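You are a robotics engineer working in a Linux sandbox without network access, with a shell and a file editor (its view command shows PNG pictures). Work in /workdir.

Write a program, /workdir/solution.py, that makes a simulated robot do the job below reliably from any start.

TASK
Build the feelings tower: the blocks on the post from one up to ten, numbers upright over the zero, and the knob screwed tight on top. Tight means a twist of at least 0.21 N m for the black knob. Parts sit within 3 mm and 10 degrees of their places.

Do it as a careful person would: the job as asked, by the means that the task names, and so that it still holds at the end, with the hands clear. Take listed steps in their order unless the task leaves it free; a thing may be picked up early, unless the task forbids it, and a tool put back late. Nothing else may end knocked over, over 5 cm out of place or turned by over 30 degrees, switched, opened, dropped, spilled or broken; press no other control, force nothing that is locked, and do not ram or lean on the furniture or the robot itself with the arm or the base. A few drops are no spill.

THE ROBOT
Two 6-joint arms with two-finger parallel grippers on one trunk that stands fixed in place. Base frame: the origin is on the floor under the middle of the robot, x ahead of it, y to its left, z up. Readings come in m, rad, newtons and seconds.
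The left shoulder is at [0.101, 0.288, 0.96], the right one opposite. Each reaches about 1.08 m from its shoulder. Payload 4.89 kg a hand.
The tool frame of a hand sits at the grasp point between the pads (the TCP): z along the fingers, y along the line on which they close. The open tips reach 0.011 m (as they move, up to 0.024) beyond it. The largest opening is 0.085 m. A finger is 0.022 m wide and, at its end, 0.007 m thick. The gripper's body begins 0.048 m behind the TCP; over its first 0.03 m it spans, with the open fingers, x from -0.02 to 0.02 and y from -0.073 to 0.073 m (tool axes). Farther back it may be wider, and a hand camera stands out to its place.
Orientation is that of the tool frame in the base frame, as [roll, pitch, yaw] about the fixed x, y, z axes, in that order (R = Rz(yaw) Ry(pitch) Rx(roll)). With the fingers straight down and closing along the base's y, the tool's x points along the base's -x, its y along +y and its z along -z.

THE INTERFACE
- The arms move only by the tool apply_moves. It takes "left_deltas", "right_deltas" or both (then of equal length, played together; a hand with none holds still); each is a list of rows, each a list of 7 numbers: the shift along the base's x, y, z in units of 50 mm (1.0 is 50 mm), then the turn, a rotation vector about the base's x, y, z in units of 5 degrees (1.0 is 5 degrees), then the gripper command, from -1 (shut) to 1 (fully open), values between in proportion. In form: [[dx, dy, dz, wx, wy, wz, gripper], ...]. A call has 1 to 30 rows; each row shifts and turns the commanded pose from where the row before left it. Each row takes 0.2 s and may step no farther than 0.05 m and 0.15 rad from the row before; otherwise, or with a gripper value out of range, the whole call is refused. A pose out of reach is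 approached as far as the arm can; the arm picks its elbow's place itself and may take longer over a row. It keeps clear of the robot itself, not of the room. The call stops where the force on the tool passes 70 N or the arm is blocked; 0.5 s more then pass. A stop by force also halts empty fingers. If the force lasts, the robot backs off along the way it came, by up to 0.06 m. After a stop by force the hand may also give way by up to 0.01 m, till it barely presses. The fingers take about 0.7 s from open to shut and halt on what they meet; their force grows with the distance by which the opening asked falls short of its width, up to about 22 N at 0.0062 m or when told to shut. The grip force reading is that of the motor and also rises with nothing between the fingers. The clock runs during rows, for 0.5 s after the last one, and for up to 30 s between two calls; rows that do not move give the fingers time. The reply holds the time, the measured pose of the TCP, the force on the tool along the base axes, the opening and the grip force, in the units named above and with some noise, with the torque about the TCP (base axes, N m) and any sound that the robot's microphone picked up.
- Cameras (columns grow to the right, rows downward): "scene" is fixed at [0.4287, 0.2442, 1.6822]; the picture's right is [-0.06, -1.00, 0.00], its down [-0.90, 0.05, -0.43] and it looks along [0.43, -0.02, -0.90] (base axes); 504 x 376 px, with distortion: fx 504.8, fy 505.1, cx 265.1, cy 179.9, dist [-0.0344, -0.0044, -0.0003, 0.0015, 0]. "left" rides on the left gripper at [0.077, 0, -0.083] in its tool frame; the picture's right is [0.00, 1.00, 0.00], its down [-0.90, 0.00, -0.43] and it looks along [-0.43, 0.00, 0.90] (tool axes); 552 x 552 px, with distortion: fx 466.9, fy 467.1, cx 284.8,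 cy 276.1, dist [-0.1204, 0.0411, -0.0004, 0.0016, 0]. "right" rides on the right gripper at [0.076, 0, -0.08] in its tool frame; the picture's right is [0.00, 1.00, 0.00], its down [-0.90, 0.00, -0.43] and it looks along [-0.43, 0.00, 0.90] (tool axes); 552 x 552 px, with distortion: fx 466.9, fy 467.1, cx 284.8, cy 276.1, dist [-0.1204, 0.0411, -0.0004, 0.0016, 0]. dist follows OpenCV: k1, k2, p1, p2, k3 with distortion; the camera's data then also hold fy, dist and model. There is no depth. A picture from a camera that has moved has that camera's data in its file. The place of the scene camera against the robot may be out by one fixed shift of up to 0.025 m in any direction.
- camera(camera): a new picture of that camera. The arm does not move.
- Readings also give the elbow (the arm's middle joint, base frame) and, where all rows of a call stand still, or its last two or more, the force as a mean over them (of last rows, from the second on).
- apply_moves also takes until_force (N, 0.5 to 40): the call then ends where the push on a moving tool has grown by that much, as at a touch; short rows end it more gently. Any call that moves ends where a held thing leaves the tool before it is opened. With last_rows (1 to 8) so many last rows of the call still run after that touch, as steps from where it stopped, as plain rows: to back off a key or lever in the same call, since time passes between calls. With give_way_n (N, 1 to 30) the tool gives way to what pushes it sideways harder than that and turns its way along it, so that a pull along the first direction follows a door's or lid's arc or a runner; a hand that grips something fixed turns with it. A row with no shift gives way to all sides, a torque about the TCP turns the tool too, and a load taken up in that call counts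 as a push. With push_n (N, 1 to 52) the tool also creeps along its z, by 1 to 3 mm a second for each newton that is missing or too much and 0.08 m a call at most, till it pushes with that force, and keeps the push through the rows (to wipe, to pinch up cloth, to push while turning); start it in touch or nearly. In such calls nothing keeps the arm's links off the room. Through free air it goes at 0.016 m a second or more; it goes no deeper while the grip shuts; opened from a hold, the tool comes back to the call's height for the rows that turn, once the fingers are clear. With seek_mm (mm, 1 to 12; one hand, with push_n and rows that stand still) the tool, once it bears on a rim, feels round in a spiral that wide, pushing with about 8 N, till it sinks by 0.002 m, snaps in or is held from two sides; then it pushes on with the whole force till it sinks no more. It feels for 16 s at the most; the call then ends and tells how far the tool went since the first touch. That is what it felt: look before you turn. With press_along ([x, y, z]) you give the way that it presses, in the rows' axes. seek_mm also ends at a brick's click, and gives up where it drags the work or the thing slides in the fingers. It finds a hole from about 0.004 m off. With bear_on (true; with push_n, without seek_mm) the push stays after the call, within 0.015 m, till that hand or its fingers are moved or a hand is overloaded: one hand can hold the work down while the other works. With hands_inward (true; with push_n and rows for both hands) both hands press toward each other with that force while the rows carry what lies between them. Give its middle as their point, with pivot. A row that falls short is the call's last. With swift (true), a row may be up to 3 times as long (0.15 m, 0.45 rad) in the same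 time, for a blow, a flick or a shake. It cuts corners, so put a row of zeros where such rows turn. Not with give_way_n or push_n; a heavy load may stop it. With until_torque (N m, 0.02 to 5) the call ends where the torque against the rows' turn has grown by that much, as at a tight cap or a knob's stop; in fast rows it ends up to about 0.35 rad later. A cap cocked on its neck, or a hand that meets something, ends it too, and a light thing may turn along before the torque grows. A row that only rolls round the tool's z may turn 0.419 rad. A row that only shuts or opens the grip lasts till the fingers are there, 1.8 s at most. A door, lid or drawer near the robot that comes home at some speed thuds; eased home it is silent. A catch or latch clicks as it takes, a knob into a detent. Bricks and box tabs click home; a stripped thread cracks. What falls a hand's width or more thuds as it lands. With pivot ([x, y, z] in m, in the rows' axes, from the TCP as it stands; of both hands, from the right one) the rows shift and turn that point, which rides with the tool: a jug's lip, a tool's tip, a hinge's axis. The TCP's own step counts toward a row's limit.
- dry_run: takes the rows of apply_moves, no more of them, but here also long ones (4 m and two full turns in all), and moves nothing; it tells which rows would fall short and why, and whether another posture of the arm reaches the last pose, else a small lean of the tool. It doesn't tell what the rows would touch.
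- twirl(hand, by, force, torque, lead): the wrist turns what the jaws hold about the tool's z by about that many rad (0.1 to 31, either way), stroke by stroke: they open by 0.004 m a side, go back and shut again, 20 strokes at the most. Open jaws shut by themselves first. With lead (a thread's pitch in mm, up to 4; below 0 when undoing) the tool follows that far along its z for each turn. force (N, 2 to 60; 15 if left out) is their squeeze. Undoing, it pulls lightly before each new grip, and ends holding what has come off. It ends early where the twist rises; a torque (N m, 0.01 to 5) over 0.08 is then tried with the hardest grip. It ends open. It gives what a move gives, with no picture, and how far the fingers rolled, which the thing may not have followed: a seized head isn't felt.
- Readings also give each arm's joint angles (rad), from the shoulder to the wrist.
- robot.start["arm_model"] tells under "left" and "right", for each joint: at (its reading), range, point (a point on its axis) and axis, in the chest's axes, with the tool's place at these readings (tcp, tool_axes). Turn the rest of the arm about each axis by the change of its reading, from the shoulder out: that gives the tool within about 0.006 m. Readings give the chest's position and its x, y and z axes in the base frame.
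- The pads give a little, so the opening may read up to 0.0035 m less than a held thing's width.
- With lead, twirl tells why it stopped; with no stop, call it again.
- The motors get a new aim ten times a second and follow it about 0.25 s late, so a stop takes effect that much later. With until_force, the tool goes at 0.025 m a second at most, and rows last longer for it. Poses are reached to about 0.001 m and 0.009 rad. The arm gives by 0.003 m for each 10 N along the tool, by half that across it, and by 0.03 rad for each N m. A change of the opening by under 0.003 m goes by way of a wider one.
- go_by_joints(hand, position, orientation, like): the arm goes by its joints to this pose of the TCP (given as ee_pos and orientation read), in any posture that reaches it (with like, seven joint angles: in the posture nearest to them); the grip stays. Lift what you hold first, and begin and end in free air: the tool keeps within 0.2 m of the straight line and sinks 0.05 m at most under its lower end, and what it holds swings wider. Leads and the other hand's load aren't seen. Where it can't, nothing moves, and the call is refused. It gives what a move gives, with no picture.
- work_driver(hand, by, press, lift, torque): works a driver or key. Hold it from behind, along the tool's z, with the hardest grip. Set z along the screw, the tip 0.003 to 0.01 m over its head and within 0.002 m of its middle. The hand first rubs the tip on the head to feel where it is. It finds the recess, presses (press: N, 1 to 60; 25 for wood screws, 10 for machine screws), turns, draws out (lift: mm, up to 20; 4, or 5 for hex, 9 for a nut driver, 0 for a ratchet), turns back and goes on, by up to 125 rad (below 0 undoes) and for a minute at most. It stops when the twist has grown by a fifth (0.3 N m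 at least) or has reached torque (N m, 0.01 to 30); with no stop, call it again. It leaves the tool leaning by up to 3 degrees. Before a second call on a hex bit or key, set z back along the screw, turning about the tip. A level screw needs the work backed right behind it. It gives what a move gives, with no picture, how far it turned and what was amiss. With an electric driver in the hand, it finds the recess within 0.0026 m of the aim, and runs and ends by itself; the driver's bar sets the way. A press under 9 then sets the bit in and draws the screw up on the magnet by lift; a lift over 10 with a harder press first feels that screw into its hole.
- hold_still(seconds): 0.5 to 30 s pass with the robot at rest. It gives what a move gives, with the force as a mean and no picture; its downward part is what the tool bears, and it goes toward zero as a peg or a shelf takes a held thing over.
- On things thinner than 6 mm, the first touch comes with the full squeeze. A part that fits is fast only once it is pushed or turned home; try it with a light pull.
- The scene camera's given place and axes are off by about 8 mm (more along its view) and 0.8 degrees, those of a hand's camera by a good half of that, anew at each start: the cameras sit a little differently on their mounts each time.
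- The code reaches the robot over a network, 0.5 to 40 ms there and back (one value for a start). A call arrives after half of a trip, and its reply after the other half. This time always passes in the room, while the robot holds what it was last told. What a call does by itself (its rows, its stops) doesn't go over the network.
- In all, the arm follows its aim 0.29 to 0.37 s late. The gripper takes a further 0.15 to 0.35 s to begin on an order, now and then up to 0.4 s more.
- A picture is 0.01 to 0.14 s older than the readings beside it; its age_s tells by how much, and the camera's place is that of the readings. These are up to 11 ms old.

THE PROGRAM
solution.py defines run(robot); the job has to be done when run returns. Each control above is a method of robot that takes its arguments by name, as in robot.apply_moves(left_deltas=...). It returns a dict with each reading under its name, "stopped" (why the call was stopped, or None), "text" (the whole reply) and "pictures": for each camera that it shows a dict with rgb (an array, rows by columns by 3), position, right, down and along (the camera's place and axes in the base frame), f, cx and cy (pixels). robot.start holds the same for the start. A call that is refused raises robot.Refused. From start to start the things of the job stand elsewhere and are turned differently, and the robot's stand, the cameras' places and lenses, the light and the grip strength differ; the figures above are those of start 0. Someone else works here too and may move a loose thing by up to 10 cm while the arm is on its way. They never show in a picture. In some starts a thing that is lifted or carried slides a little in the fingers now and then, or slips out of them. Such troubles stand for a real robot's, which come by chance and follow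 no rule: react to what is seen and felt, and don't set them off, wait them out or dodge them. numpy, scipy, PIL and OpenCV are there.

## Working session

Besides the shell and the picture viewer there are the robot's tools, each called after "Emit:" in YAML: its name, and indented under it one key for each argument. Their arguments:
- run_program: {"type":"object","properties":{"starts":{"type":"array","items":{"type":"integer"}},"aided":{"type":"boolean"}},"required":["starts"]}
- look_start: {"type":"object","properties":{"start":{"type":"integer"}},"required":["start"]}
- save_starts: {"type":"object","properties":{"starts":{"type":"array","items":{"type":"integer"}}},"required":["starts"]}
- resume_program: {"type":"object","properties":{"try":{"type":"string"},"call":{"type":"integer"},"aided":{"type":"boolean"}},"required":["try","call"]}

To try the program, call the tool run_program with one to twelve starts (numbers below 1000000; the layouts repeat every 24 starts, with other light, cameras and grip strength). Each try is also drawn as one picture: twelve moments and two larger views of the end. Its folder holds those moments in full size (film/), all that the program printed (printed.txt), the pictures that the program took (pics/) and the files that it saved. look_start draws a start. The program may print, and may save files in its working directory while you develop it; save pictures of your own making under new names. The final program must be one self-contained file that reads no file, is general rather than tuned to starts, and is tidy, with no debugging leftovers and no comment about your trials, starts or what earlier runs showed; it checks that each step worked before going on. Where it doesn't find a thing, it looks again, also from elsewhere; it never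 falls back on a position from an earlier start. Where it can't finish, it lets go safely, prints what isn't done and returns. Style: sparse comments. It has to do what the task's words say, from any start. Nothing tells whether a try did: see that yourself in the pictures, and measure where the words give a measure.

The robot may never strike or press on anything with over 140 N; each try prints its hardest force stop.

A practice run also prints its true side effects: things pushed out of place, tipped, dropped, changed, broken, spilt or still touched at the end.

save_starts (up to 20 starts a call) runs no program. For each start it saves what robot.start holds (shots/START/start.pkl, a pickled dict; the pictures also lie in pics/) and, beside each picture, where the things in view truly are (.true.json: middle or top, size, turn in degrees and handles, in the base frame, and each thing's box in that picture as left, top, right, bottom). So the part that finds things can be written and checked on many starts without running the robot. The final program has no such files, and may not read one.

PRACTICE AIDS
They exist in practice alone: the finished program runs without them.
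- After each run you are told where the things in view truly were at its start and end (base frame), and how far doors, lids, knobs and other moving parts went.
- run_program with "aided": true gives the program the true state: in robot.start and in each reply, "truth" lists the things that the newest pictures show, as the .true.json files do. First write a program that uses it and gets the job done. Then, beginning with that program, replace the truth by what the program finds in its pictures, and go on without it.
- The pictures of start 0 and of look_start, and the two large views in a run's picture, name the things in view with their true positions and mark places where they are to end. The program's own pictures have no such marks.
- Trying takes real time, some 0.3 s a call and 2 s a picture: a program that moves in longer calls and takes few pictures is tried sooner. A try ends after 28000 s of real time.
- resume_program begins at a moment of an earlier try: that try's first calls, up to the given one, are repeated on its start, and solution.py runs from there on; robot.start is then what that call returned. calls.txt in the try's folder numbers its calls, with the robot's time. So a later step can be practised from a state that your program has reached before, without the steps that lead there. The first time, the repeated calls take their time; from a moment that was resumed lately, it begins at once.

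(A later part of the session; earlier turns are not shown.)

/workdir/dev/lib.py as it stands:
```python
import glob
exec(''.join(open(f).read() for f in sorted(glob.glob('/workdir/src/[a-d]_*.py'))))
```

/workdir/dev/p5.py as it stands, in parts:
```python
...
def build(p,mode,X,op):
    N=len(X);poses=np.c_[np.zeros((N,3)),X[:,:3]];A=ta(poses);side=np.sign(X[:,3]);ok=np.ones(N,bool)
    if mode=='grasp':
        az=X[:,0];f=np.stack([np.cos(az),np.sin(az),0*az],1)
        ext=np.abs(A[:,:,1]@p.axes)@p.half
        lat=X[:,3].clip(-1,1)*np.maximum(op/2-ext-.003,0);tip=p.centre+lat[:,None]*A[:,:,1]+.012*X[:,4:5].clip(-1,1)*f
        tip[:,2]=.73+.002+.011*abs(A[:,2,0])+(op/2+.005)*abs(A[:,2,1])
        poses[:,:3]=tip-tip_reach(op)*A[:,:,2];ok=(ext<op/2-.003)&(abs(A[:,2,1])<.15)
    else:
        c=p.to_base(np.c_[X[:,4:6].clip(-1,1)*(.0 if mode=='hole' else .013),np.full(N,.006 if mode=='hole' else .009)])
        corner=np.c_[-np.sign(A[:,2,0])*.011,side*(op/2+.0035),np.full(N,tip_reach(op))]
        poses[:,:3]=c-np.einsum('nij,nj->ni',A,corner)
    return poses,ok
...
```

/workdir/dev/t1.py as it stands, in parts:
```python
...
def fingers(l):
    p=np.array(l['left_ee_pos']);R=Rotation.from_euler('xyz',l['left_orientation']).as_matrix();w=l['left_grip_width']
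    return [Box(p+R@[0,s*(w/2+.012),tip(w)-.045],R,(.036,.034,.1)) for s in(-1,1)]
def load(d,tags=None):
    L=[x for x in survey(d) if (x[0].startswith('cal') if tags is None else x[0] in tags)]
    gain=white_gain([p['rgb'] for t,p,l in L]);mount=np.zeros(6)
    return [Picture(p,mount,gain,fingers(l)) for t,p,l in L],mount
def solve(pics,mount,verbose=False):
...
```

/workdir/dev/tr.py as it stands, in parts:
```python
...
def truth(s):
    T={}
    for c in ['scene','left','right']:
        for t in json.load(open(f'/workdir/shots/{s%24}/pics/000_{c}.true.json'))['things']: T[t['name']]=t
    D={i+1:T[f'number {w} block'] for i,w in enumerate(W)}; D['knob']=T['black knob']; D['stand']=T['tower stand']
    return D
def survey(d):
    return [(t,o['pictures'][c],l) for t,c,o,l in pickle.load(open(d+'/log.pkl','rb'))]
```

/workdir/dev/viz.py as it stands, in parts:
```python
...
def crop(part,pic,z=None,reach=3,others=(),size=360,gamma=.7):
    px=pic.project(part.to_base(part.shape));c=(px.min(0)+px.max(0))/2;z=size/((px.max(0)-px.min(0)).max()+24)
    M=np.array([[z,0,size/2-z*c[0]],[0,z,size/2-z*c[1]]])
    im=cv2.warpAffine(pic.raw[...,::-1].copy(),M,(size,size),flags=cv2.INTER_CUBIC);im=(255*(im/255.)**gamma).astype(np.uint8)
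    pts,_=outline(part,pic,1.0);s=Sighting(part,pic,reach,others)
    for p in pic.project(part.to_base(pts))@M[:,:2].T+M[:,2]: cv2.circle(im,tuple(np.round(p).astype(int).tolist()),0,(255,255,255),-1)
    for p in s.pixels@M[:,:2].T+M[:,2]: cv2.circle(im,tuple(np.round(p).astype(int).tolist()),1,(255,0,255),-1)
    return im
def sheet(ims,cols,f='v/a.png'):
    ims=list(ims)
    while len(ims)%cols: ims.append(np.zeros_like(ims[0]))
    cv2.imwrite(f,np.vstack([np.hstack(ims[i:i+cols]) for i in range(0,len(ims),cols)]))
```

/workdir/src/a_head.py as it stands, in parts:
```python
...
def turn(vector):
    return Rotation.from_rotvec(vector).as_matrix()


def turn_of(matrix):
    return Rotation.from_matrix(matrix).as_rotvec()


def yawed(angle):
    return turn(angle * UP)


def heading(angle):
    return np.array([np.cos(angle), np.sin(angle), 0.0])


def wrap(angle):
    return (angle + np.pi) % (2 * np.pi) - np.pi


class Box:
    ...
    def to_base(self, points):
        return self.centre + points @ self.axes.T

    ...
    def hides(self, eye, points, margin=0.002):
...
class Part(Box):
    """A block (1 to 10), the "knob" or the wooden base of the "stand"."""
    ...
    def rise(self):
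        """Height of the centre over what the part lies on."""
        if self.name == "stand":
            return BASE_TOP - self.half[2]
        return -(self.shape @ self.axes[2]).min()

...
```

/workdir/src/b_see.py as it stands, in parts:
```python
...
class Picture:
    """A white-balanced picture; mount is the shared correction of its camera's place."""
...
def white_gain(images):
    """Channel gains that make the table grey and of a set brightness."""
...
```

View /workdir/v/a.png

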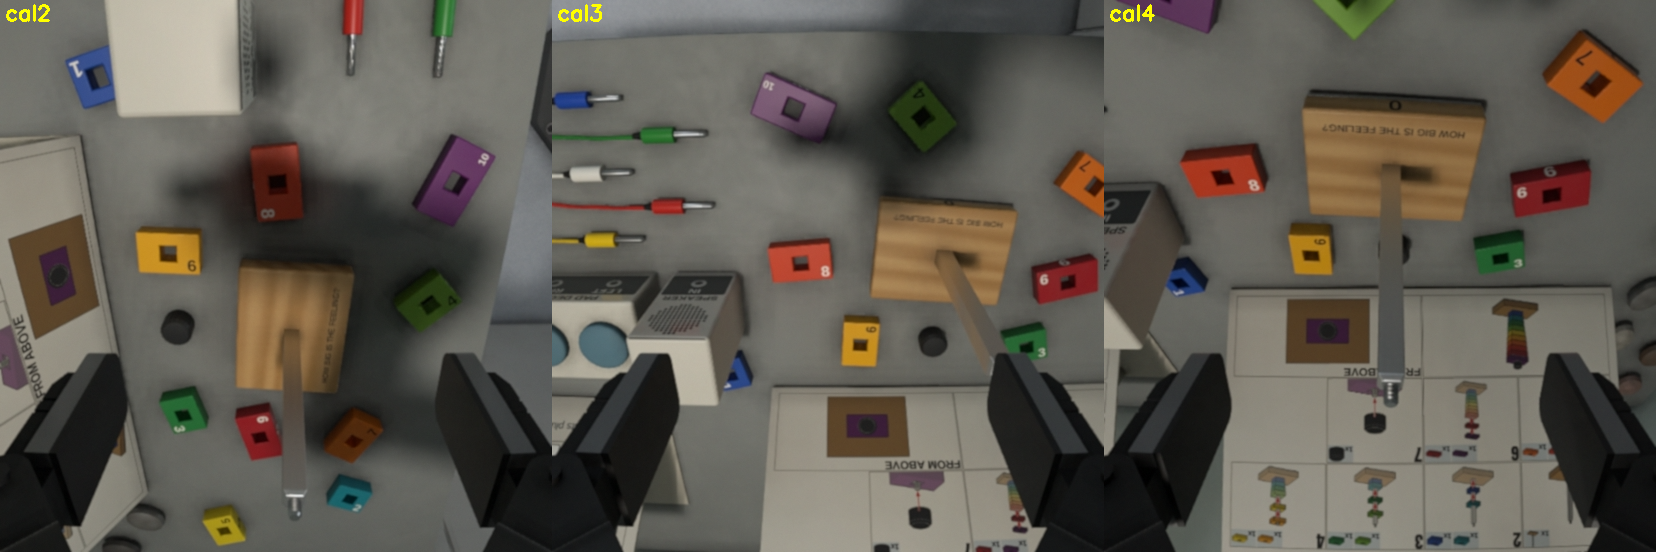

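```bash
cd /workdir; cat > src/c_plan.py <<'E'


# ---------------------------------------------------------------- planning
# A pose is (x, y, z, azimuth, tilt, lean): the fingers tilt from straight down toward the
# azimuth, and without lean they close along a level line.

UPPER_ARM, FOREARM, WRIST_SIDE, WRIST_LINK, HAND_LENGTH = 0.425, 0.392, 0.134, 0.100, 0.242
STRETCH_LIMIT, ROLL_LIMIT = 0.812, 163 * DEG
CAMERA_PLACE, CAMERA_ALONG = np.array([0.077, 0, -0.083]), np.array([-0.43, 0, 0.9])
METRIC = np.array([1, 1, 1, 0.12, 0.25, 0.25])
MOUNTING_TILTS = np.array([38, 35, 43]) * DEG
OTHER_TILTS = np.array([0, 8, -8, 16, -16, 24, -24, 31, -31, 40, -40, 50, -50]) * DEG
WIDEST, FINGER_ROOM, LOOK_HEIGHT = 0.085, 0.016, 0.06


def tool_axes(poses):
    angles = np.asarray(poses)[..., 3:]
    (cos, level, even), (sin, tilt, lean) = np.moveaxis([np.cos(angles), np.sin(angles)], -1, 1)
    x = np.stack([-cos * level, -sin * level, -tilt], -1)
    y = np.stack([-sin, cos, 0 * cos], -1)
    z = np.stack([cos * tilt, sin * tilt, -level], -1)
    even, lean = even[..., None], lean[..., None]
    return np.stack([x, even * y + lean * z, even * z - lean * y], -1)


def aimed(azimuth, tilt):
    return tool_axes([0, 0, 0, azimuth, tilt, 0])


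def shifted(poses, shift):
    return poses + np.r_[shift, 0, 0, 0]


def raised(poses, height):
    return shifted(poses, height * UP)


def withdrawn(pose):
    return shifted(pose, -0.075 * tool_axes(pose)[:, 2])


def stood_back(pose):
    return shifted(pose, -(0.09 if pose[4] > 0.2 else 0.03) * heading(pose[3]))


def between(start, end, step):
    count = int(np.linalg.norm((end - start) * METRIC) / step) + 2
    return start + np.linspace(0, 1, count)[:, None] * (end - start)


def tip_reach(opening):
    """How far the fingertips stand beyond the TCP."""
    return np.sqrt(0.0572 ** 2 - (opening / 2 - 0.0049) ** 2) - 0.0325


def hand_balls(opening):
    """The gripper and its camera as rows of (x, y, z, radius) in tool axes."""
    tip, pad = tip_reach(opening), opening / 2
    knuckle = min(0.045 + 0.32 * pad, 0.055)
    half = [(x, pad + 0.004, tip - 0.004, 0.0045) for x in (-0.007, 0.007)]
    half += [(x, pad + 0.006, tip - back, 0.0075) for x in (-0.005, 0.005) for back in (0.014, 0.026)]
    half += [(0, pad + 0.007, tip - 0.04, 0.011), (0, pad + 0.017, tip - 0.05, 0.015),
             (0, (pad + 0.017 + knuckle) / 2, tip / 2 - 0.064, 0.016), (0, knuckle, -0.078, 0.016),
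             (0, 0.022, -0.07, 0.024), (0.079, 0.006, -0.092, 0.013), (0.085, 0.006, -0.104, 0.013)]
    middle = [(0, 0, -0.07, 0.024), (0.055, 0, -0.105, 0.018), (-0.036, 0, -0.1, 0.023)]
    middle += [(0, 0, z, 0.041) for z in (-0.11, -0.135, -0.16, -0.19)]
    return np.vstack([half, np.array(half) * [1, -1, 1, 1], middle])


class Arm:
    def __init__(self, start, hand):
        self.side = 1 if hand == "left" else -1
        self.base = (np.array(start["chest position"])
                     + np.array(start["arm_model"][hand]["point"][0]) @ np.array(start["chest axes"]))

    def bearing(self, points):
        """The azimuth of the arm's plane when its wrist is at these points."""
        x, y = points[..., 0] - self.base[0], points[..., 1] - self.base[1]
        return np.arctan2(y, x) + self.side * np.arcsin(WRIST_SIDE / np.maximum(np.hypot(x, y), 0.2))

    def unwound(self, poses):
        """The poses with their azimuths within the wrist's range."""
        poses = np.array(poses, float)
        bearing = self.bearing(poses[..., :3] - HAND_LENGTH * tool_axes(poses)[..., 2])
        poses[..., 3] = bearing + wrap(poses[..., 3] - bearing)
        return poses

    def pose_of(self, position, axes):
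        azimuth, tilt = np.arctan2(-axes[1, 0], -axes[0, 0]), np.arcsin(-axes[2, 0])
        level = aimed(azimuth, tilt)
        return self.unwound([*position, azimuth, tilt, np.arctan2(*axes[:, 1] @ level[:, :0:-1])])

    def balls(self, poses, hand):
        """Centres and radii of balls that cover hand and arm, and which poses are in reach."""
        axes = tool_axes(poses)
        along = axes[..., 2]
        wrist = poses[:, :3] - HAND_LENGTH * along
        bearing = self.bearing(wrist)
        ahead = np.stack([np.cos(bearing), np.sin(bearing), 0 * bearing], 1)
        left = np.cross(UP, ahead)
        link = np.cross(along, left)
        link /= np.linalg.norm(link, axis=1, keepdims=True)
        knee, out = wrist - WRIST_LINK * link, self.side * left
        end = knee + WRIST_SIDE * out
        far, high = ((end - self.base) * ahead).sum(1), end[:, 2] - self.base[2]
        stretch = np.hypot(far, high)
        bend = (UPPER_ARM ** 2 + stretch ** 2 - FOREARM ** 2) / (2 * UPPER_ARM * stretch)
        slope = np.arctan2(high, far) + np.arccos(np.clip(bend, -1, 1))
        elbow = self.base + UPPER_ARM * (np.cos(slope)[:, None] * ahead + np.sin(slope)[:, None] * UP)
        arm = [wrist - 0.02 * along, wrist + 0.01 * along, *(knee + k * link for k in (-0.01, 0.025, 0.06)),
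               *(end + k * out for k in (-0.106, -0.076, -0.046, -0.016, 0.013)),
               *(end + k * (elbow - end) for k in (0.09, 0.18, 0.27, 0.36, 0.48, 0.6, 0.8)), elbow]
        centres = np.concatenate([poses[:, None, :3] + hand[:, :3] @ axes.transpose(0, 2, 1), np.stack(arm, 1)], 1)
        radii = np.r_[hand[:, 3], [0.043] * (len(arm) - 1), 0.065]
        reached = ((stretch < STRETCH_LIMIT) & (far > 0.2) & (along[:, 2] < -0.4)
                   & (np.abs(poses[:, 3] - bearing) < ROLL_LIMIT))
        return centres, radii, reached


class Hold:
    """Where a part sits in the hand."""

    def __init__(self, part, position, axes):
        self.part = part.at((part.centre - position) @ axes, axes.T @ part.axes)
        self.width = 2 * (np.abs(self.part.axes[1]) @ part.half if part.is_block else KNOB_RADIUS)
        self.opening = min(self.width + FINGER_ROOM, WIDEST)

    def placed(self, pose):
        axes = tool_axes(pose)
        return self.part.at(pose[:3] + axes @ self.part.centre, axes @ self.part.axes)

    def balls(self):
        grid = np.array(list(itertools.product((-1, 0, 1), (-1, 0, 1), (0,))))
        return np.c_[self.part.to_base(grid * (self.part.half - 0.007)), np.full(9, 0.009)]

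    def pose_for(self, face, centre, azimuth):
        """The pose that puts the part's centre there, with that face (own axes) on top."""
        up = self.part.axes @ face
        tilt = np.arctan2(-up[0], -up[2])
        return np.r_[centre - aimed(azimuth, tilt) @ self.part.centre, azimuth, tilt, 0]


class Scene:
    """What is known of the table."""

    def __init__(self):
        self.table = 0.73
        self.loose = {}
        self.stacked = 0
        self.stand = self.speaker = self.sheet = self.wall = None

    def seat(self, name):
        """The part at its place in the tower."""
        height = STUD_TOP if name == "knob" else BASE_TOP + BLOCK_HEIGHT * (name - 0.5)
        return Part(name).at([*self.stand.centre[:2], self.table + height], self.stand.axes)

    def post(self):
        centre = [*self.stand.centre[:2], self.table + (BASE_TOP + STUD_TOP) / 2]
        return Box(centre, self.stand.axes, (POST_WIDTH, POST_WIDTH, STUD_TOP - BASE_TOP))

    def tower(self):
        return [self.post(), *map(self.seat, range(1, self.stacked + 1))] if self.stand else []

    def things(self):
        """Everything that can hide a part."""
        return [box for box in (*self.loose.values(), self.stand, self.speaker, *self.tower()) if box]

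    def obstacles(self, without=None):
        """Pairs of a box and the distance to keep from it."""
        def upright(x, y, height):
            return Box([np.mean(x), np.mean(y), self.table], np.eye(3), (np.ptp(x), np.ptp(y), 2 * height))

        pairs = [(part, 0.003) for name, part in self.loose.items() if name != without]
        pairs += [(box, 0.0 if i else 0.004) for i, box in enumerate(self.tower())]
        pairs += [(self.stand, 0.001), (self.sheet, 0.006)]
        if self.wall:
            door_handle = Box([0.44, self.wall, 1.02], np.eye(3), (0.16, 0.07, 0.14))
            pairs += [(upright((-1, 2), (self.wall + 0.005, 2), 2), 0.012), (door_handle, 0.01)]
        if self.speaker:
            # The sound desk: speakers and deck in a row, their card behind, the plugs in front.
            x, y, _ = self.speaker.centre
            pairs += [(upright((x - 0.035, x + 0.035), (-1, y + 0.035), SPEAKER_SIZE[2]), 0.005),
                      (upright((x + 0.12, 2), (-1, y - 0.05), 0.3), 0.005),
                      (upright((x - 0.186, x - 0.1), (-1, y + 0.017), 0.016), 0.003),
                      (upright((x - 0.22, x), (-1, y - 0.058), 0.016), 0.003)]
        return [pair for pair in pairs if pair[0]]

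    def grid(self, xs, right, left, step):
        """Points of the table from right of the speaker's middle to left short of the wall."""
        ys = np.arange(self.speaker.centre[1] + right, self.wall - left, step)
        return np.array(list(itertools.product(np.arange(*xs, step), ys, [self.table + 0.01])))


class Planner:
    """Plans for one arm in the scene as it is now, leaving out the part that is being handled."""

    def __init__(self, scene, arm, without=None, other_arm=None):
        self.scene, self.arm, self.other_arm = scene, arm, other_arm
        boxes, self.margins = zip(*scene.obstacles(without))
        self.halves = np.array([box.half for box in boxes])
        self.turns = np.hstack([box.axes for box in boxes])
        self.middles = np.array([box.centre @ box.axes for box in boxes])
        self.random = np.random.default_rng(0)

    def distance(self, points):
        """From each point to the nearest obstacle, less its margin."""
        over = np.abs((points @ self.turns).reshape(points.shape[:-1] + (-1, 3)) - self.middles) - self.halves
        outside = np.maximum(over, 0)
        apart = np.sqrt((outside * outside).sum(-1)) + np.minimum(over.max(-1), 0)
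        return (apart - self.margins).min(-1)

    def room(self, poses, opening, hold=None, floor=-0.012):
        """The clearance to spare at each pose, below zero where it cannot be taken."""
        hand = hand_balls(opening)
        if hold:
            hand = np.vstack([hand, hold.balls()])
        centres, radii, reached = self.arm.balls(np.atleast_2d(poses), hand)
        room = np.full(len(reached), -1.0)
        for i in np.array_split(np.flatnonzero(reached), 1 + len(reached) // 100) if reached.any() else ():
            height = centres[i, :, 2] - self.scene.table
            apart = np.minimum(self.distance(centres[i]), height - np.where(radii > 0.01, max(floor, 0.004), floor))
            if self.other_arm:
                to_arm = cdist(centres[i].reshape(-1, 3), self.other_arm[0]) - self.other_arm[1] - 0.015
                apart = np.minimum(apart, to_arm.min(1).reshape(apart.shape))
            room[i] = (apart - radii).min(1)
        return room

    def column_room(self, poses, opening, height=LOOK_HEIGHT):
        """The clearance on the way down to each pose from that height above it."""
        columns = np.concatenate([raised(poses, h) for h in np.linspace(0, height, 4)])
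        return self.room(columns, opening).reshape(4, -1).min(0)

    def route(self, start, goal, opening, hold=None):
        """Corners of a short free path, or None."""
        ends = np.array([start, goal])
        tight = self.room(ends, opening, hold, 0.012) - 0.001
        if tight[1] < -0.5:
            return None
        tight = tight.clip(min=-0.02)

        def free(poses):
            apart = np.linalg.norm((poses[:, None] - ends) * METRIC, axis=2)
            wanted = np.maximum((tight + slope * apart).min(1), np.minimum(0.3 * apart.min(1) - 0.02, 0))
            wanted = wanted.clip(max=0.025 if slope > 0.1 else 0.012)
            return (self.room(poses, opening, hold, 0.012) > wanted) | (apart[:, 0] < 0.015)

        for slope, count in ((0.2, 80), (0.05, 200), (0.0, 400)):
            if free(between(start, goal, 0.012)).all():
                return [goal]
            nodes = self._waypoints(start, goal, count)
            nodes = np.vstack([ends, nodes[free(nodes)]])
            apart = cdist(nodes * METRIC, nodes * METRIC)
            queue, paths = [(0.0, 0.0, 0, 0)], {}
            for _ in range(6 * count):
                if not queue:
                    break
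                _, length, node, parent = heapq.heappop(queue)
                if node in paths or (node and not free(between(nodes[parent], nodes[node], 0.012)).all()):
                    continue
                paths[node] = paths[parent] + [nodes[node]] if node else []
                if node == 1:
                    return paths[node]
                for other in np.r_[1, np.argsort(apart[node] + 0.6 * apart[1])[:25]]:
                    so_far = length + apart[node, other] + 0.02
                    heapq.heappush(queue, (so_far + 1.3 * apart[other, 1], so_far, other, node))
        return None

    def _waypoints(self, start, goal, count):
        top = self.scene.table + STUD_TOP + 0.06
        near = [raised(shifted(end, -back * tool_axes(end)[:, 2]), lift) for end in (start, goal)
                for back in (0, 0.05, 0.1) for lift in (0.01, 0.06, max(top - end[2], 0.03))]
        loose = start + self.random.uniform(size=(count, 6)) * (goal - start)
        loose += self.random.normal(size=(count, 6)) * [0.06, 0.06, 0, 0.4, 0.2, 0]
        loose[:, 2] = self.random.uniform(min(start[2], goal[2]), max(start[2], goal[2], top) + 0.05, count)
        return np.vstack([near, loose])

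    def view(self, start, points, weights, opening, hold=None, earlier=()):
        """A free pose from which the camera sees most of the points, or None."""
        count = 500
        targets = points[self.random.choice(len(points), count, p=weights / weights.sum())]
        poses = np.zeros((count, 6))
        poses[:, 3] = self.arm.bearing(targets) + self.random.uniform(-150, 150, count) * DEG
        poses[:, 4] = self.random.uniform(-35, 30, count) * DEG
        axes = tool_axes(poses)
        ray = CAMERA_ALONG + self.random.uniform([-0.1, -0.25, 0], [0.3, 0.25, 0], (count, 3))
        sight = CAMERA_PLACE + ray * self.random.uniform(0.2, 0.4, (count, 1))
        poses[:, :3] = targets - np.einsum("nij,nj->ni", axes, sight)
        free = self.room(poses, opening, hold, 0.03) > 0.02
        tall = [box for box in (self.scene.speaker, self.scene.sheet, *self.scene.tower()) if box]
        best = (0.0, None)
        for pose, turned in list(zip(poses[free], axes[free]))[:120]:
            eye = pose[:3] + turned @ CAMERA_PLACE
            local = (points - eye) @ turned
            depth = local @ CAMERA_ALONG
            down = local @ np.cross(CAMERA_ALONG, [0, 1, 0])
            seen = ((np.abs(local[:, 1]) < 0.46 * depth) & (down > -0.46 * depth)
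                    & (down < (0.0 if hold else 0.15) * depth) & (depth < 0.45))
            for box in tall:
                seen[seen] = ~box.hides(eye, points[seen], 0.006)
            value = weights @ seen / weights.sum() * (1 - 0.4 * np.linalg.norm((pose - start) * METRIC))
            value *= min([1.0] + [0.3 + 6 * np.linalg.norm(eye - other) for other in earlier])
            best = max(best, (value, pose), key=lambda option: option[0])
        return best[1]

    def grasp(self, part, azimuth, tilt):
        """The pose with the fingertips at the part's centre, or deeper where the table allows."""
        axes = aimed(azimuth, tilt)
        depth = min((part.half[2] - 0.002 - 0.011 * abs(np.sin(tilt))) / np.cos(tilt), 0.008)
        if part.axes[2, 2] < 0.9:
            depth = min(depth, 0.0)
        reach = tip_reach(min(Hold(part, part.centre, axes).width, WIDEST))
        return self.arm.unwound([*part.centre + (depth - reach) * axes[:, 2], azimuth, tilt, 0])

    def azimuths(self, part):
        """The azimuths at which the fingers meet the part squarely."""
        if not part.is_block and abs(part.axes[2, 2]) > 0.9:
            return self.arm.bearing(part.centre) + np.arange(-150, 151, 15) * DEG
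        level = [np.cross(UP, part.axes[:, 2])]
        if part.is_block:
            level = [axis for axis in part.axes.T if abs(axis[2]) < 0.4]
        return [np.arctan2(-sign * axis[0], sign * axis[1]) for axis in level for sign in (1, -1)]

    def grasps(self, part, tilts):
        """Free grasps of a lying part as (pose, hold), the easiest first."""
        found = []
        for azimuth in self.azimuths(part):
            poses = np.array([self.grasp(part, azimuth, tilt) for tilt in tilts])
            holds = [Hold(part, pose[:3], tool_axes(pose)) for pose in poses]
            ease = np.abs(poses[:, 3] - self.arm.bearing(part.centre)) + 3 * np.abs(poses[:, 4] - tilts[0])
            rooms = self.column_room(poses, holds[0].opening)
            if holds[0].width < WIDEST - 0.008:
                found += [grasp for grasp in zip(rooms.clip(max=0.012) - 0.002 * ease, rooms, poses, holds)
                          if grasp[1] > 0]
        return [grasp[2:] for grasp in sorted(found, key=lambda grasp: -grasp[0])]

    def mounting(self, hold):
        """The poses that seat the held part in the tower and that hold it over the post, or None."""
        seat = self.scene.seat(hold.part.name)
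        if abs(hold.part.axes[1, 2]) > 0.3:
            return None
        closing = seat.axes @ hold.part.axes[1]
        azimuth = np.arctan2(-closing[0], closing[1]) if seat.is_block else self.arm.bearing(seat.centre)
        pose = self.arm.unwound(hold.pose_for(UP, seat.centre, azimuth))
        if not (25 * DEG < pose[4] < 55 * DEG if seat.is_block else abs(pose[4]) < 3 * DEG):
            return None
        hover = raised(pose, self.scene.table + STUD_TOP + 0.008 + seat.half[2] - seat.centre[2])
        poses = [between(stood_back(hover), hover, 0.03)]
        if seat.is_block:
            poses += [between(pose, hover, 0.03), between(pose, withdrawn(pose), 0.03)]
        return (pose, hover) if self.room(np.vstack(poses), hold.opening).min() > -0.001 else None

    def direct_grasp(self, part):
        """The best grasp with which the part can go straight into the tower, or None."""
        if part.axes[2, 2] < 0.9:
            return None
        grasps = self.grasps(part, MOUNTING_TILTS if part.is_block else [0.0])
        return next((grasp for grasp in grasps if self.mounting(grasp[1])), None)

    def best_grasp(self, part):
        """A grasp that leads to the tower, at once or by way of laying the part down anew."""
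        direct = self.direct_grasp(part)
        if direct:
            return direct
        grasps = self.grasps(part, OTHER_TILTS)
        if part.axes[2, 2] > 0.9:
            grasps = grasps[:8]
        plan = grasps and self.laying([hold for _, hold in grasps], part.centre)
        return grasps[plan[0]] if plan else None

    def spots(self, part, near):
        """Places on the table where the part can lie in any turn, the nearest first."""
        spots = self.scene.grid((0.67, 0.92), 0.1, 0.09, 0.02)
        room = self.distance(spots) - np.linalg.norm(part.half)
        cost = np.linalg.norm(spots[:, :2] - near[:2], axis=1) - 2 * np.minimum(room, 0.035)
        chosen = []
        for i in np.argsort(cost):
            if room[i] > 0.008 and all(np.linalg.norm(spots[i] - other) > 0.045 for other in chosen):
                chosen.append(spots[i])
        return chosen

    def laying(self, holds, near):
        """(Index of a hold, pose) that lays the part down a step nearer to the tower, or None.

        Best is face up and ready for a direct grasp; next, on its side with its face to the arm."""
        part, middle = holds[0].part, np.array([0.7, self.scene.stand.centre[1]])
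        for aim, spots in (("ready", self.spots(part, near)[:16]), ("facing", self.spots(part, middle)[:8]),
                           ("any", self.spots(part, middle))):
            for spot, (index, hold) in itertools.product(spots, enumerate(holds)):
                for pose in self._laying_poses(hold, spot, aim):
                    laid = hold.placed(pose)
                    if (aim == "any" or aim == "ready" and self.direct_grasp(laid)
                            or aim == "facing" and laid.axes[:, 2] @ heading(self.arm.bearing(spot)) < -0.9):
                        return index, pose
        return None

    def _laying_poses(self, hold, spot, aim):
        across = hold.part.axes[1]
        side = np.cross(np.eye(3)[np.abs(across).argmax()] if hold.part.is_block else across, UP)
        sides = [sign * side / np.linalg.norm(side) for sign in (1, -1)] if abs(across[2]) < 0.3 else []
        if aim == "any" and not sides:
            sides = [sign * axis for axis in np.eye(3)[:2] for sign in (1, -1)]
        upright = -(hold.part.axes @ UP)[2] > np.cos(54 * DEG)
        faces = {"ready": [UP], "facing": [] if upright else sides, "any": [UP, *sides, -UP]}[aim]
        for face in faces:
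            up = hold.part.axes @ face
            if abs(up[1]) < 0.3 and -up[2] > np.cos(54 * DEG):
                centre = np.r_[spot[:2], self.scene.table + (hold.part.shape @ face).max()]
                offsets = sorted(np.arange(-160, 161, 20) * DEG, key=abs)
                poses = self.arm.unwound([hold.pose_for(face, centre, self.arm.bearing(spot) + k) for k in offsets])
                yield from poses[self.column_room(poses, hold.opening) > 0.004]

    def dragging(self, part):
        """(Pose, opening, shift) with which a fingertip draws a part to where it can be grasped, or None."""
        shifts = [length * heading(angle) for length in (0.04, 0.06, 0.08, 0.1) for angle in np.arange(0, 360, 15) * DEG]
        options = []
        for shift in shifts:
            moved = part.at(part.centre + shift)
            swept = np.array([part.to_base(part.shape * [1, 1, 0]) + k * shift for k in (0.1, 0.4, 0.7, 1)])
            if moved.centre[0] > 0.66 and self.distance(swept).min() > min(self.distance(swept[0]).min(), 0.004) - 0.001:
                turned = [moved.at(moved.centre, yawed(a * DEG) @ part.axes) for a in (-15, 0, 15)]
                ways = [len(self.grasps(other, OTHER_TILTS)) for other in turned]
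                options += [(min(*ways, 3) + 0.1 * min(sum(ways), 12) - 15 * np.linalg.norm(shift), shift)] * any(ways)
        for _, shift in sorted(options, key=lambda option: -option[0])[:6]:
            room, pose, opening = max((self._fingertip(part, shift, opening) for opening in (0.0, WIDEST)),
                                      key=lambda option: option[0])
            if room > -0.001:
                return pose, opening, shift
        return None

    def _fingertip(self, part, shift, opening):
        """The roomiest pose with the lowest corner of a fingertip on the middle of the part's top."""
        angles = self.random.uniform([-160, -55, -40], [160, 55, 40], (1500, 3)) * DEG
        angles[:, 0] += self.arm.bearing(part.centre)
        corners = np.array([(x, y, tip_reach(opening)) for x in (-0.009, 0.009)
                            for y in (-opening / 2 - 0.004, opening / 2 + 0.004)])
        for spread in (0.12, 0.06, 0.03, 0):
            poses = np.c_[np.zeros((len(angles), 3)), angles]
            tips = corners @ tool_axes(poses).transpose(0, 2, 1)
            lowest = tips[np.arange(len(tips)), tips[..., 2].argmin(1)]
            poses[:, :3] = part.centre + (part.rise() - 0.002) * UP - lowest
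            room = self.room(poses, opening).clip(max=0.015) - 0.002 * np.abs(angles[:, 1:]).sum(1)
            order = np.argsort(-room)[:100]
            for move in (0.03 * UP, shift / 2, shift, shift + 0.03 * UP):
                room[order] = np.minimum(room[order], self.room(shifted(poses[order], move), opening))
            order = order[np.argsort(-room[order])[:20]]
            angles = np.vstack([angles[order], angles[order].repeat(15, 0) + self.random.normal(0, spread, (300, 3))])
        return room[order[0]], poses[order[0]], opening
E
cat > dev/p1.py <<'E'
import sys;sys.path.insert(0,'dev')
from lib import *; from tr import *; import time,pickle
OFF=dict(enumerate([0,.05,0,.05,.05,.05,0,.05,.05,.05,0,.05,0,.1,.05,.05,.15,.05,.05,.05,0,.05,.05,.15]))
def scene_of(s):
    T=truth(s);sc=Scene();o=OFF[s]
    for n,t in T.items():
        p=Part(n);p=p.at([*t['centre'][:2],.73+p.rise()],yawed(t['yaw']*DEG))
        if n=='stand': sc.stand=p
        else: sc.loose[n]=p
    sc.wall=.568+o;sc.speaker=Box([.857,-.083+o,.73+.0625],np.eye(3),SPEAKER_SIZE)
    fx=max(1.0,max(p.centre[0] for p in sc.loose.values())+.05)
    ax=turn([0,20*DEG,0]);sc.sheet=Box(np.array([fx,.17+o,.73])+ax@[.098,0,.14],ax,(.2,.46,.34))
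    return sc
if __name__=='__main__':
  for s in map(int,sys.argv[1:]) if sys.argv[1:] else range(24):
    sc=scene_of(s);st=pickle.load(open(f'shots/{s}/start.pkl','rb'));arm=Arm(st,'left');out=[];t0=time.time()
    cur=np.array([.7,.2,1.05,0,0,0]);nv=0
    def go(goal,op,hold=None):
        global cur,nv
        r=P.route(cur,goal,op,hold)
        if r is None: out.append('NOROUTE')
        else: nv+=len(r)-1
        cur=goal
    for n in list(range(1,11))+['knob']:
        for k in range(4):
            P=Planner(sc,arm,n);part=sc.loose[n];g=P.best_grasp(part)
            if not g:
                d=P.dragging(part)
                if not d: out.append(f'{n}:NOGRASP');break
                go(raised(d[0],.03),d[1]);cur=shifted(cur,d[2]);part.centre=part.centre+d[2];out.append('DRAG(%s|%.0f|%s)'%(' '.join('%.0f'%v for v in d[0][3:]/DEG),d[1]*1e3,(d[2][:2]*100).round().astype(int)));continue
            pose,hold=g;go(raised(pose,LOOK_HEIGHT),hold.opening);del sc.loose[n];m=P.mounting(hold)
            if m:
                go(stood_back(m[1]),hold.width,hold);cur=withdrawn(m[0]);out.append(f'{n}');break
            l=P.laying([hold],part.centre)
            go(raised(l[1],LOOK_HEIGHT),hold.width,hold);sc.loose[n]=hold.placed(l[1]);out.append(f'[{pose[3]/DEG:.0f}/{pose[4]/DEG:.0f} {np.linalg.norm(sc.loose[n].centre-part.centre)*100:.0f}cm]')
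        sc.loose.pop(n,None)
        if n!='knob': sc.stacked=n
    print(s,'t%.1f'%(time.time()-t0),'vias',nv,' '.join(out),flush=True)
E
export OMP_NUM_THREADS=1; (timeout 550 python dev/p1.py `seq 0 11` > /tmp/a.txt 2>&1 & timeout 550 python dev/p1.py `seq 12 23` > /tmp/b.txt 2>&1; wait); cat /tmp/a.txt /tmp/b.txt
```

```text
0 t7.1 vias 24 1 [-110/-50 1cm] 2 3 4 5 [-73/0 16cm] 6 7 [6/0 4cm] 8 [39/0 1cm] 9 10 knob
1 t5.8 vias 22 1 2 [77/40 0cm] 3 4 [75/0 2cm] 5 [-84/8 0cm] 6 7 [5/0 2cm] 8 9 10 knob
2 t12.2 vias 26 DRAG(-3 31 0|0|[-4 -1]) [-25/16 4cm] 1 2 3 4 5 [30/0 2cm] 6 7 8 9 10 knob
3 t31.9 vias 32 [31/-8 0cm] 1 2 3 4 5 [-41/31 13cm] 6 7 [68/0 1cm] 8 [13/0 1cm] 9 10 [46/24 7cm] knob
4 t14.3 vias 27 1:NOGRASP 2 [14/0 1cm] 3 4 5 6 7 [5/24 1cm] 8 9 10 knob
5 t7.1 vias 24 [-57/16 1cm] 1 [76/40 2cm] 2 [6/0 1cm] 3 4 5 6 [-91/0 3cm] 7 [-3/31 20cm] 8 [7/0 1cm] 9 10 knob
6 t5.2 vias 13 [-16/0 1cm] 1 2 3 4 [-21/0 1cm] 5 [5/8 2cm] 6 [73/24 1cm] 7 [-0/0 3cm] 8 [77/31 1cm] 9 10 knob
7 t12.9 vias 21 DRAG(-113 0 -33|0|[-2  3]) [9/31 2cm] 1 2 3 4 [-76/0 1cm] 5 6 7 8 [98/8 2cm] 9 10 knob
8 t15.2 vias 31 DRAG(-2 38 7|0|[3 3]) [101/-50 6cm] 1 [52/-8 3cm] 2 3 4 [-16/0 3cm] 5 [-8/0 4cm] 6 [4/0 1cm] 7 [-34/0 1cm] 8 [-4/0 2cm] 9 10 knob
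9 t6.8 vias 34 [-66/24 3cm] 1 [-16/0 3cm] 2 3 4 5 [-8/0 1cm] 6 7 8 9 10 knob
10 t12.5 vias 32 DRAG(97 -37 -4|0|[-3  5]) [-43/0 1cm] 1 2 3 4 5 [-55/-8 0cm] 6 [20/0 0cm] 7 8 [45/0 0cm] 9 10 knob
11 t8.2 vias 38 [-55/16 1cm] 1 2 3 [-16/31 5cm] 4 [96/40 2cm] 5 [-21/31 7cm] 6 [-6/0 1cm] 7 8 9 10 knob
12 t12.7 vias 35 1 [45/-8 1cm] 2 [-28/0 2cm] 3 [11/0 4cm] 4 [-25/-8 1cm] 5 [-7/24 7cm] 6 [-23/0 2cm] 7 [11/0 1cm] 8 [-38/0 1cm] 9 [-36/0 1cm] 10 knob
13 t3.3 vias 17 [-18/0 1cm] 1 2 3 [-79/0 0cm] 4 5 6 7 8 9 10 knob
14 t6.4 vias 30 1 2 3 [-26/-8 0cm] 4 [-4/0 1cm] 5 6 7 [49/0 2cm] 8 [-1/50 2cm] 9 10 knob
15 t19.9 vias 21 DRAG(-11 34 -2|85|[-1  4]) [-48/31 19cm] 1 [15/0 1cm] 2 3 4 5 6 [69/40 30cm] 7 [30/0 2cm] 8 [-16/0 1cm] 9 10 knob
16 t4.1 vias 28 1 2 3 4 5 [-102/8 1cm] 6 7 8 9 10 knob
17 t11.5 vias 21 1 [5/0 3cm] 2 3 4 5 DRAG(-129 1 -2|0|[-2  3]) [43/-8 1cm] 6 7 8 9 10 knob
18 t36.2 vias 20 DRAG(-116 19 -40|0|[-5  3]) [-116/8 12cm] 1 2 [49/0 1cm] 3 4 [34/24 1cm] 5 [55/-16 1cm] 6 7 8 9 10 [67/31 12cm] knob
19 t14.1 vias 18 [-70/16 11cm] 1 2 3 4 5 [-16/24 27cm] 6 7 [-0/0 1cm] 8 [53/24 12cm] 9 10 knob
20 t25.6 vias 19 [-87/0 1cm] 1 [86/40 1cm] 2 [-13/-8 3cm] 3 [13/-8 0cm] 4 5 6 [29/31 1cm] 7 8 [0/0 2cm] 9 10 [56/24 11cm] knob
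21 t5.2 vias 22 1 [23/0 1cm] 2 [39/8 6cm] 3 4 5 6 7 [-39/24 9cm] 8 9 10 knob
22 t5.6 vias 28 [-18/40 6cm] 1 2 3 4 5 [46/-8 3cm] 6 [-68/-40 0cm] 7 8 9 10 knob
23 t17.6 vias 22 1 2 3 4 5 6 7 [44/-16 2cm] 8 9 10 [88/16 7cm] knob
```

```bash
cd /workdir; cat > dev/p6.py <<'E'
import sys;sys.path.insert(0,'dev')
from p1 import *
s=4;sc=scene_of(s);st=pickle.load(open(f'shots/{s}/start.pkl','rb'));P=Planner(sc,Arm(st,'left'),1);p=sc.loose[1]
print(sc.sheet.to_base(np.array([-.098,0,-.14])))
for sh in [(0,0),(0,.02),(0,.04),(0,.06),(0,.08),(-.01,.06),(-.02,.08),(.02,.04)]:
    sh=np.r_[sh,0];m=p.at(p.centre+sh)
    o=[P._fingertip(p,sh,op) for op in (0,.04,.085)]
    o2=[P._fingertip(m,sh*0,op) for op in (0,.085)]
    print(sh[:2],len(P.grasps(m,OTHER_TILTS)),' | '.join('%.0f (%s)'%(x[0]*1e3,' '.join('%.0f'%v for v in x[1][3:]/DEG)) for x in o+o2))
E
python dev/p6.py
```

```text
[1.   0.22 0.73]
[0 0] 0 -3 (100 -38 -6) | -3 (41 -24 32) | -5 (49 -30 37) | -3 (-55 35 21) | -4 (52 -30 35)
[0.   0.02] 0 -4 (107 -63 -19) | -7 (-26 20 32) | -8 (30 -18 41) | 3 (131 -53 -38) | 2 (75 -34 -1)
[0.   0.04] 0 -9 (-129 15 -19) | -10 (-128 48 -33) | -15 (57 -27 31) | 8 (-171 2 -22) | 6 (-92 31 9)
[0.   0.06] 2 -7 (39 -49 40) | -9 (-2 -3 55) | -16 (-126 40 -37) | 13 (-88 28 -38) | 13 (74 -53 -2)
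[0.   0.08] 1 -6 (102 -60 -14) | -7 (66 -62 26) | -14 (-133 42 -43) | 15 (26 -2 11) | 14 (-96 12 4)
[-0.01  0.06] 0 -6 (136 -53 -42) | -10 (132 -54 -43) | -18 (57 -48 37) | 14 (-115 -1 -40) | 14 (-90 21 10)
[-0.02  0.08] 3 -4 (23 -45 55) | -9 (53 -56 35) | -16 (-127 50 -43) | 15 (-84 -0 -4) | 15 (-116 -0 7)
[0.02 0.04] 0 -8 (35 -10 24) | -9 (-15 15 24) | -11 (-151 11 -38) | 7 (54 -56 38) | 8 (92 -58 -11)
```

```bash
cd /workdir; python - <<'E'
s=open('src/c_plan.py').read()
a=s.index('        for _, shift in sorted(options, key=lambda option: -option[0])[:6]:')
s=s[:a]+'''        options.sort(key=lambda option: -option[0])
        best = (-0.003, None)
        for share, (_, shift) in itertools.product((1, 0.5, 0.25), options[:3]):
            for opening in (0.0, WIDEST):
                room, pose = self._fingertip(part, share * shift, opening)
                best = max(best, (room, (pose, opening, share * shift)), key=lambda option: option[0])
            if best[0] > 0.003:
                break
        return best[1]

    def _fingertip(self, part, shift, opening):
        """The roomiest pose with the lowest corner of a fingertip near the middle of the part's top."""
        limits = np.array([160 * DEG, 62 * DEG, 50 * DEG, 0.007, 0.007])
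        tries = self.random.uniform(-1, 1, (1500, 5))
        corners = np.array([(x, y, tip_reach(opening)) for x in (-0.009, 0.009)
                            for y in (-opening / 2 - 0.004, opening / 2 + 0.004)])
        for spread in (0.15, 0.1, 0.07, 0.04, 0.02, 0):
            values = tries * limits
            poses = np.c_[values[:, 3:], np.zeros(len(tries)), values[:, :3]]
            poses[:, 3] += self.arm.bearing(part.centre)
            tips = corners @ tool_axes(poses).transpose(0, 2, 1)
            poses[:, :3] += part.centre + (part.rise() - 0.002) * UP - tips[np.arange(len(tips)), tips[..., 2].argmin(1)]
            room = self.room(poses, opening)
            order = np.argsort(-room)[:150]
            for move in (0.025 * UP, shift / 2, shift, shift + 0.025 * UP):
                room[order] = np.minimum(room[order], self.room(shifted(poses[order], move), opening))
            value = room.clip(max=0.01) - 0.001 * np.abs(tries[:, 1:]).sum(1)
            order = order[np.argsort(-value[order])[:20]]
            near = tries[order].repeat(15, 0) + self.random.normal(0, spread, (300, 5)) * [0.4, 1, 1, 3, 3]
            tries = np.vstack([tries[order], near.clip(-1, 1)])
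        return room[order[0]], poses[order[0]]
'''
open('src/c_plan.py','w').write(s)
E
sed -i 's/for k in range(4):/for k in range(7):/' dev/p1.py
export OMP_NUM_THREADS=1; (timeout 550 python dev/p1.py 4 2 7 8 > /tmp/a.txt 2>&1 & timeout 550 python dev/p1.py 18 15 17 10 > /tmp/b.txt 2>&1; wait); cat /tmp/a.txt /tmp/b.txt
```

```text
4 t15.1 vias 36 DRAG(112 -62 -24|0|[0 6]) [-75/16 21cm] 1 2 [14/0 1cm] 3 4 5 6 7 [5/24 1cm] 8 9 10 knob
2 t13.3 vias 27 DRAG(82 -35 1|0|[-4 -1]) [-25/16 4cm] 1 2 3 4 5 [30/0 2cm] 6 7 8 9 10 knob
7 t13.4 vias 20 DRAG(-37 39 -8|0|[-2  3]) [9/31 2cm] 1 2 3 4 [-76/0 1cm] 5 6 7 8 [98/8 2cm] 9 10 knob
8 t17.1 vias 32 DRAG(144 -36 11|0|[3 3]) [101/-50 6cm] 1 [52/-8 3cm] 2 3 4 [-16/0 3cm] 5 [-8/0 4cm] 6 [4/0 1cm] 7 [-34/0 1cm] 8 [-4/0 2cm] 9 10 knob
18 t36.0 vias 20 DRAG(-96 31 -30|0|[-5  3]) [-116/8 12cm] 1 2 [49/0 1cm] 3 4 [34/24 1cm] 5 [55/-16 1cm] 6 7 8 9 10 [67/31 12cm] knob
15 t19.5 vias 21 DRAG(-16 35 -3|85|[-1  4]) [-48/31 19cm] 1 [15/0 1cm] 2 3 4 5 6 [69/40 30cm] 7 [30/0 2cm] 8 [-16/0 1cm] 9 10 knob
17 t11.5 vias 20 1 [5/0 3cm] 2 3 4 5 DRAG(-121 0 -2|0|[-2  3]) [43/-8 1cm] 6 7 8 9 10 knob
10 t15.4 vias 30 DRAG(99 -48 -1|0|[-3  5]) [-43/0 1cm] 1 2 3 4 5 [-55/-8 0cm] 6 [20/0 0cm] 7 8 [45/0 0cm] 9 10 knob
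```

```bash
cd /workdir; cat > dev/t8.py <<'E'
import sys;sys.path.insert(0,'dev')
from t1 import *; from viz import *
L={}
for t,p,l in survey('runs/005_start0'):
    if t not in L: L[t]=(p,l)
gain=white_gain([L[f'cal{k}'][0]['rgb'] for k in range(5)]);mount=np.zeros(6)
pic=lambda t,b=True:Picture(L[t][0],mount,gain,fingers(L[t][1]) if b else [])
table,tracks=solve([pic(f'cal{k}') for k in range(5)],mount);print(mount*1e3,table)
parts={p.name:p for p,s in tracks};ims=[]
for n,w in ((5,'five'),(4,'four'),(7,'seven')):
    p=parts[n].at(parts[n].centre);q,_=fit(p,[pic(w+'near')]);print(w,'near',round(q,2),((p.centre-parts[n].centre)*1e3).round(1),round((p.yaw-parts[n].yaw)/DEG,1))
    tcp=lambda t:(np.array(L[t][1]['left_ee_pos']),Rotation.from_euler('xyz',L[t][1]['left_orientation']).as_matrix())
    c,R=tcp(w+'grasped');h=Hold(p,c,R);print('  expected',(h.part.centre*1e3).round(1))
    for t in ('grasped','lifted','back','hover','on','down'):
        c,R=tcp(w+t);b=p.at(c+R@h.part.centre,R@h.part.axes);P=pic(w+t,False)
        F=np.zeros((6,4));F[:3,:3]=np.eye(3);F[3:,3]=R[:,1];a0=b.axes.copy()
        q,s=fit(b,[P],F,reaches=(12,6,3,3));print('  ',t,round(q,2),s[0].expected,(Hold(b,c,R).part.centre*1e3).round(1),'pitch %.1f'%(turn_of(b.axes@a0.T)@R[:,1]/DEG),(b.centre*1e3).round(1))
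        if t in('lifted','back','hover','down'): ims.append(crop(b,P))
sheet(ims,4);print(parts['stand'].centre)
E
python dev/t8.py
```

```text
[ 5.56761657 -0.02899386  1.99965402  1.63262557 -1.7531839  -4.54630519] 0.7297699445465451
five near 1.0 [0.1 0.2 0. ] -0.1
  expected [ 0.9 -0.  18.2]
   grasped 0.84 138 [ 1.1  0.5 18.1] pitch -0.1 [705.7 332.2 738.8]
   lifted 0.86 138 [ 0.9  0.6 18. ] pitch -0.1 [704.8 332.5 789.5]
   back 0.84 140 [ 2.6  0.4 20.8] pitch 0.3 [718.5 193.3 961.3]
   hover 0.85 140 [ 2.7  0.2 20.6] pitch 0.3 [807.5 181.1 961.6]
   on 0.76 140 [ 2.7  0.1 20.7] pitch 0.3 [808.  181.9 923.4]
   down 0.78 139 [ 2.7  0.1 21. ] pitch 0.2 [808.5 182.  766.8]
four near 1.0 [-0.4  0.1  0. ] 0.0
  expected [ 1.9 -0.1 19.3]
   grasped 0.84 139 [ 1.5  0.4 19.5] pitch -0.4 [648.4  96.4 738.8]
   lifted 0.86 138 [ 1.4  0.3 20. ] pitch -0.0 [647.6  96.5 788.4]
   back 0.86 138 [ 1.   0.4 20. ] pitch 0.2 [718.4 192.5 966.1]
   hover 0.86 138 [ 1.3  0.3 20. ] pitch 0.2 [808.5 180.9 966.2]
   on 0.75 136 [ 3.4  0.4 22.6] pitch 1.7 [808.4 182.  921.8]
   down 0.75 136 [ 3.   0.4 22.2] pitch 1.5 [808.1 182.1 814.7]
seven near 1.0 [-0.1  0.2  0. ] -0.1
  expected [ 4.5  0.4 20.8]
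   grasped 0.83 149 [ 4.3  0.1 21.1] pitch -0.1 [685.5 229.3 738.7]
   lifted 0.87 149 [ 4.2  0.3 21. ] pitch -0.1 [684.4 229.3 789.2]
   back 0.85 149 [ 4.3  0.4 21.3] pitch -0.1 [794.3 259.  963.7]
   hover 0.85 149 [ 4.3  0.5 21.3] pitch -0.2 [808.8 183.1 963.8]
   on 0.85 149 [ 4.1  0.2 21.4] pitch -0.2 [808.8 182.  942.4]
   down 0.73 149 [ 4.4  0.8 20.9] pitch -0.3 [808.8 182.9 815.8]
[0.80817365 0.18216011 0.74726994]
```

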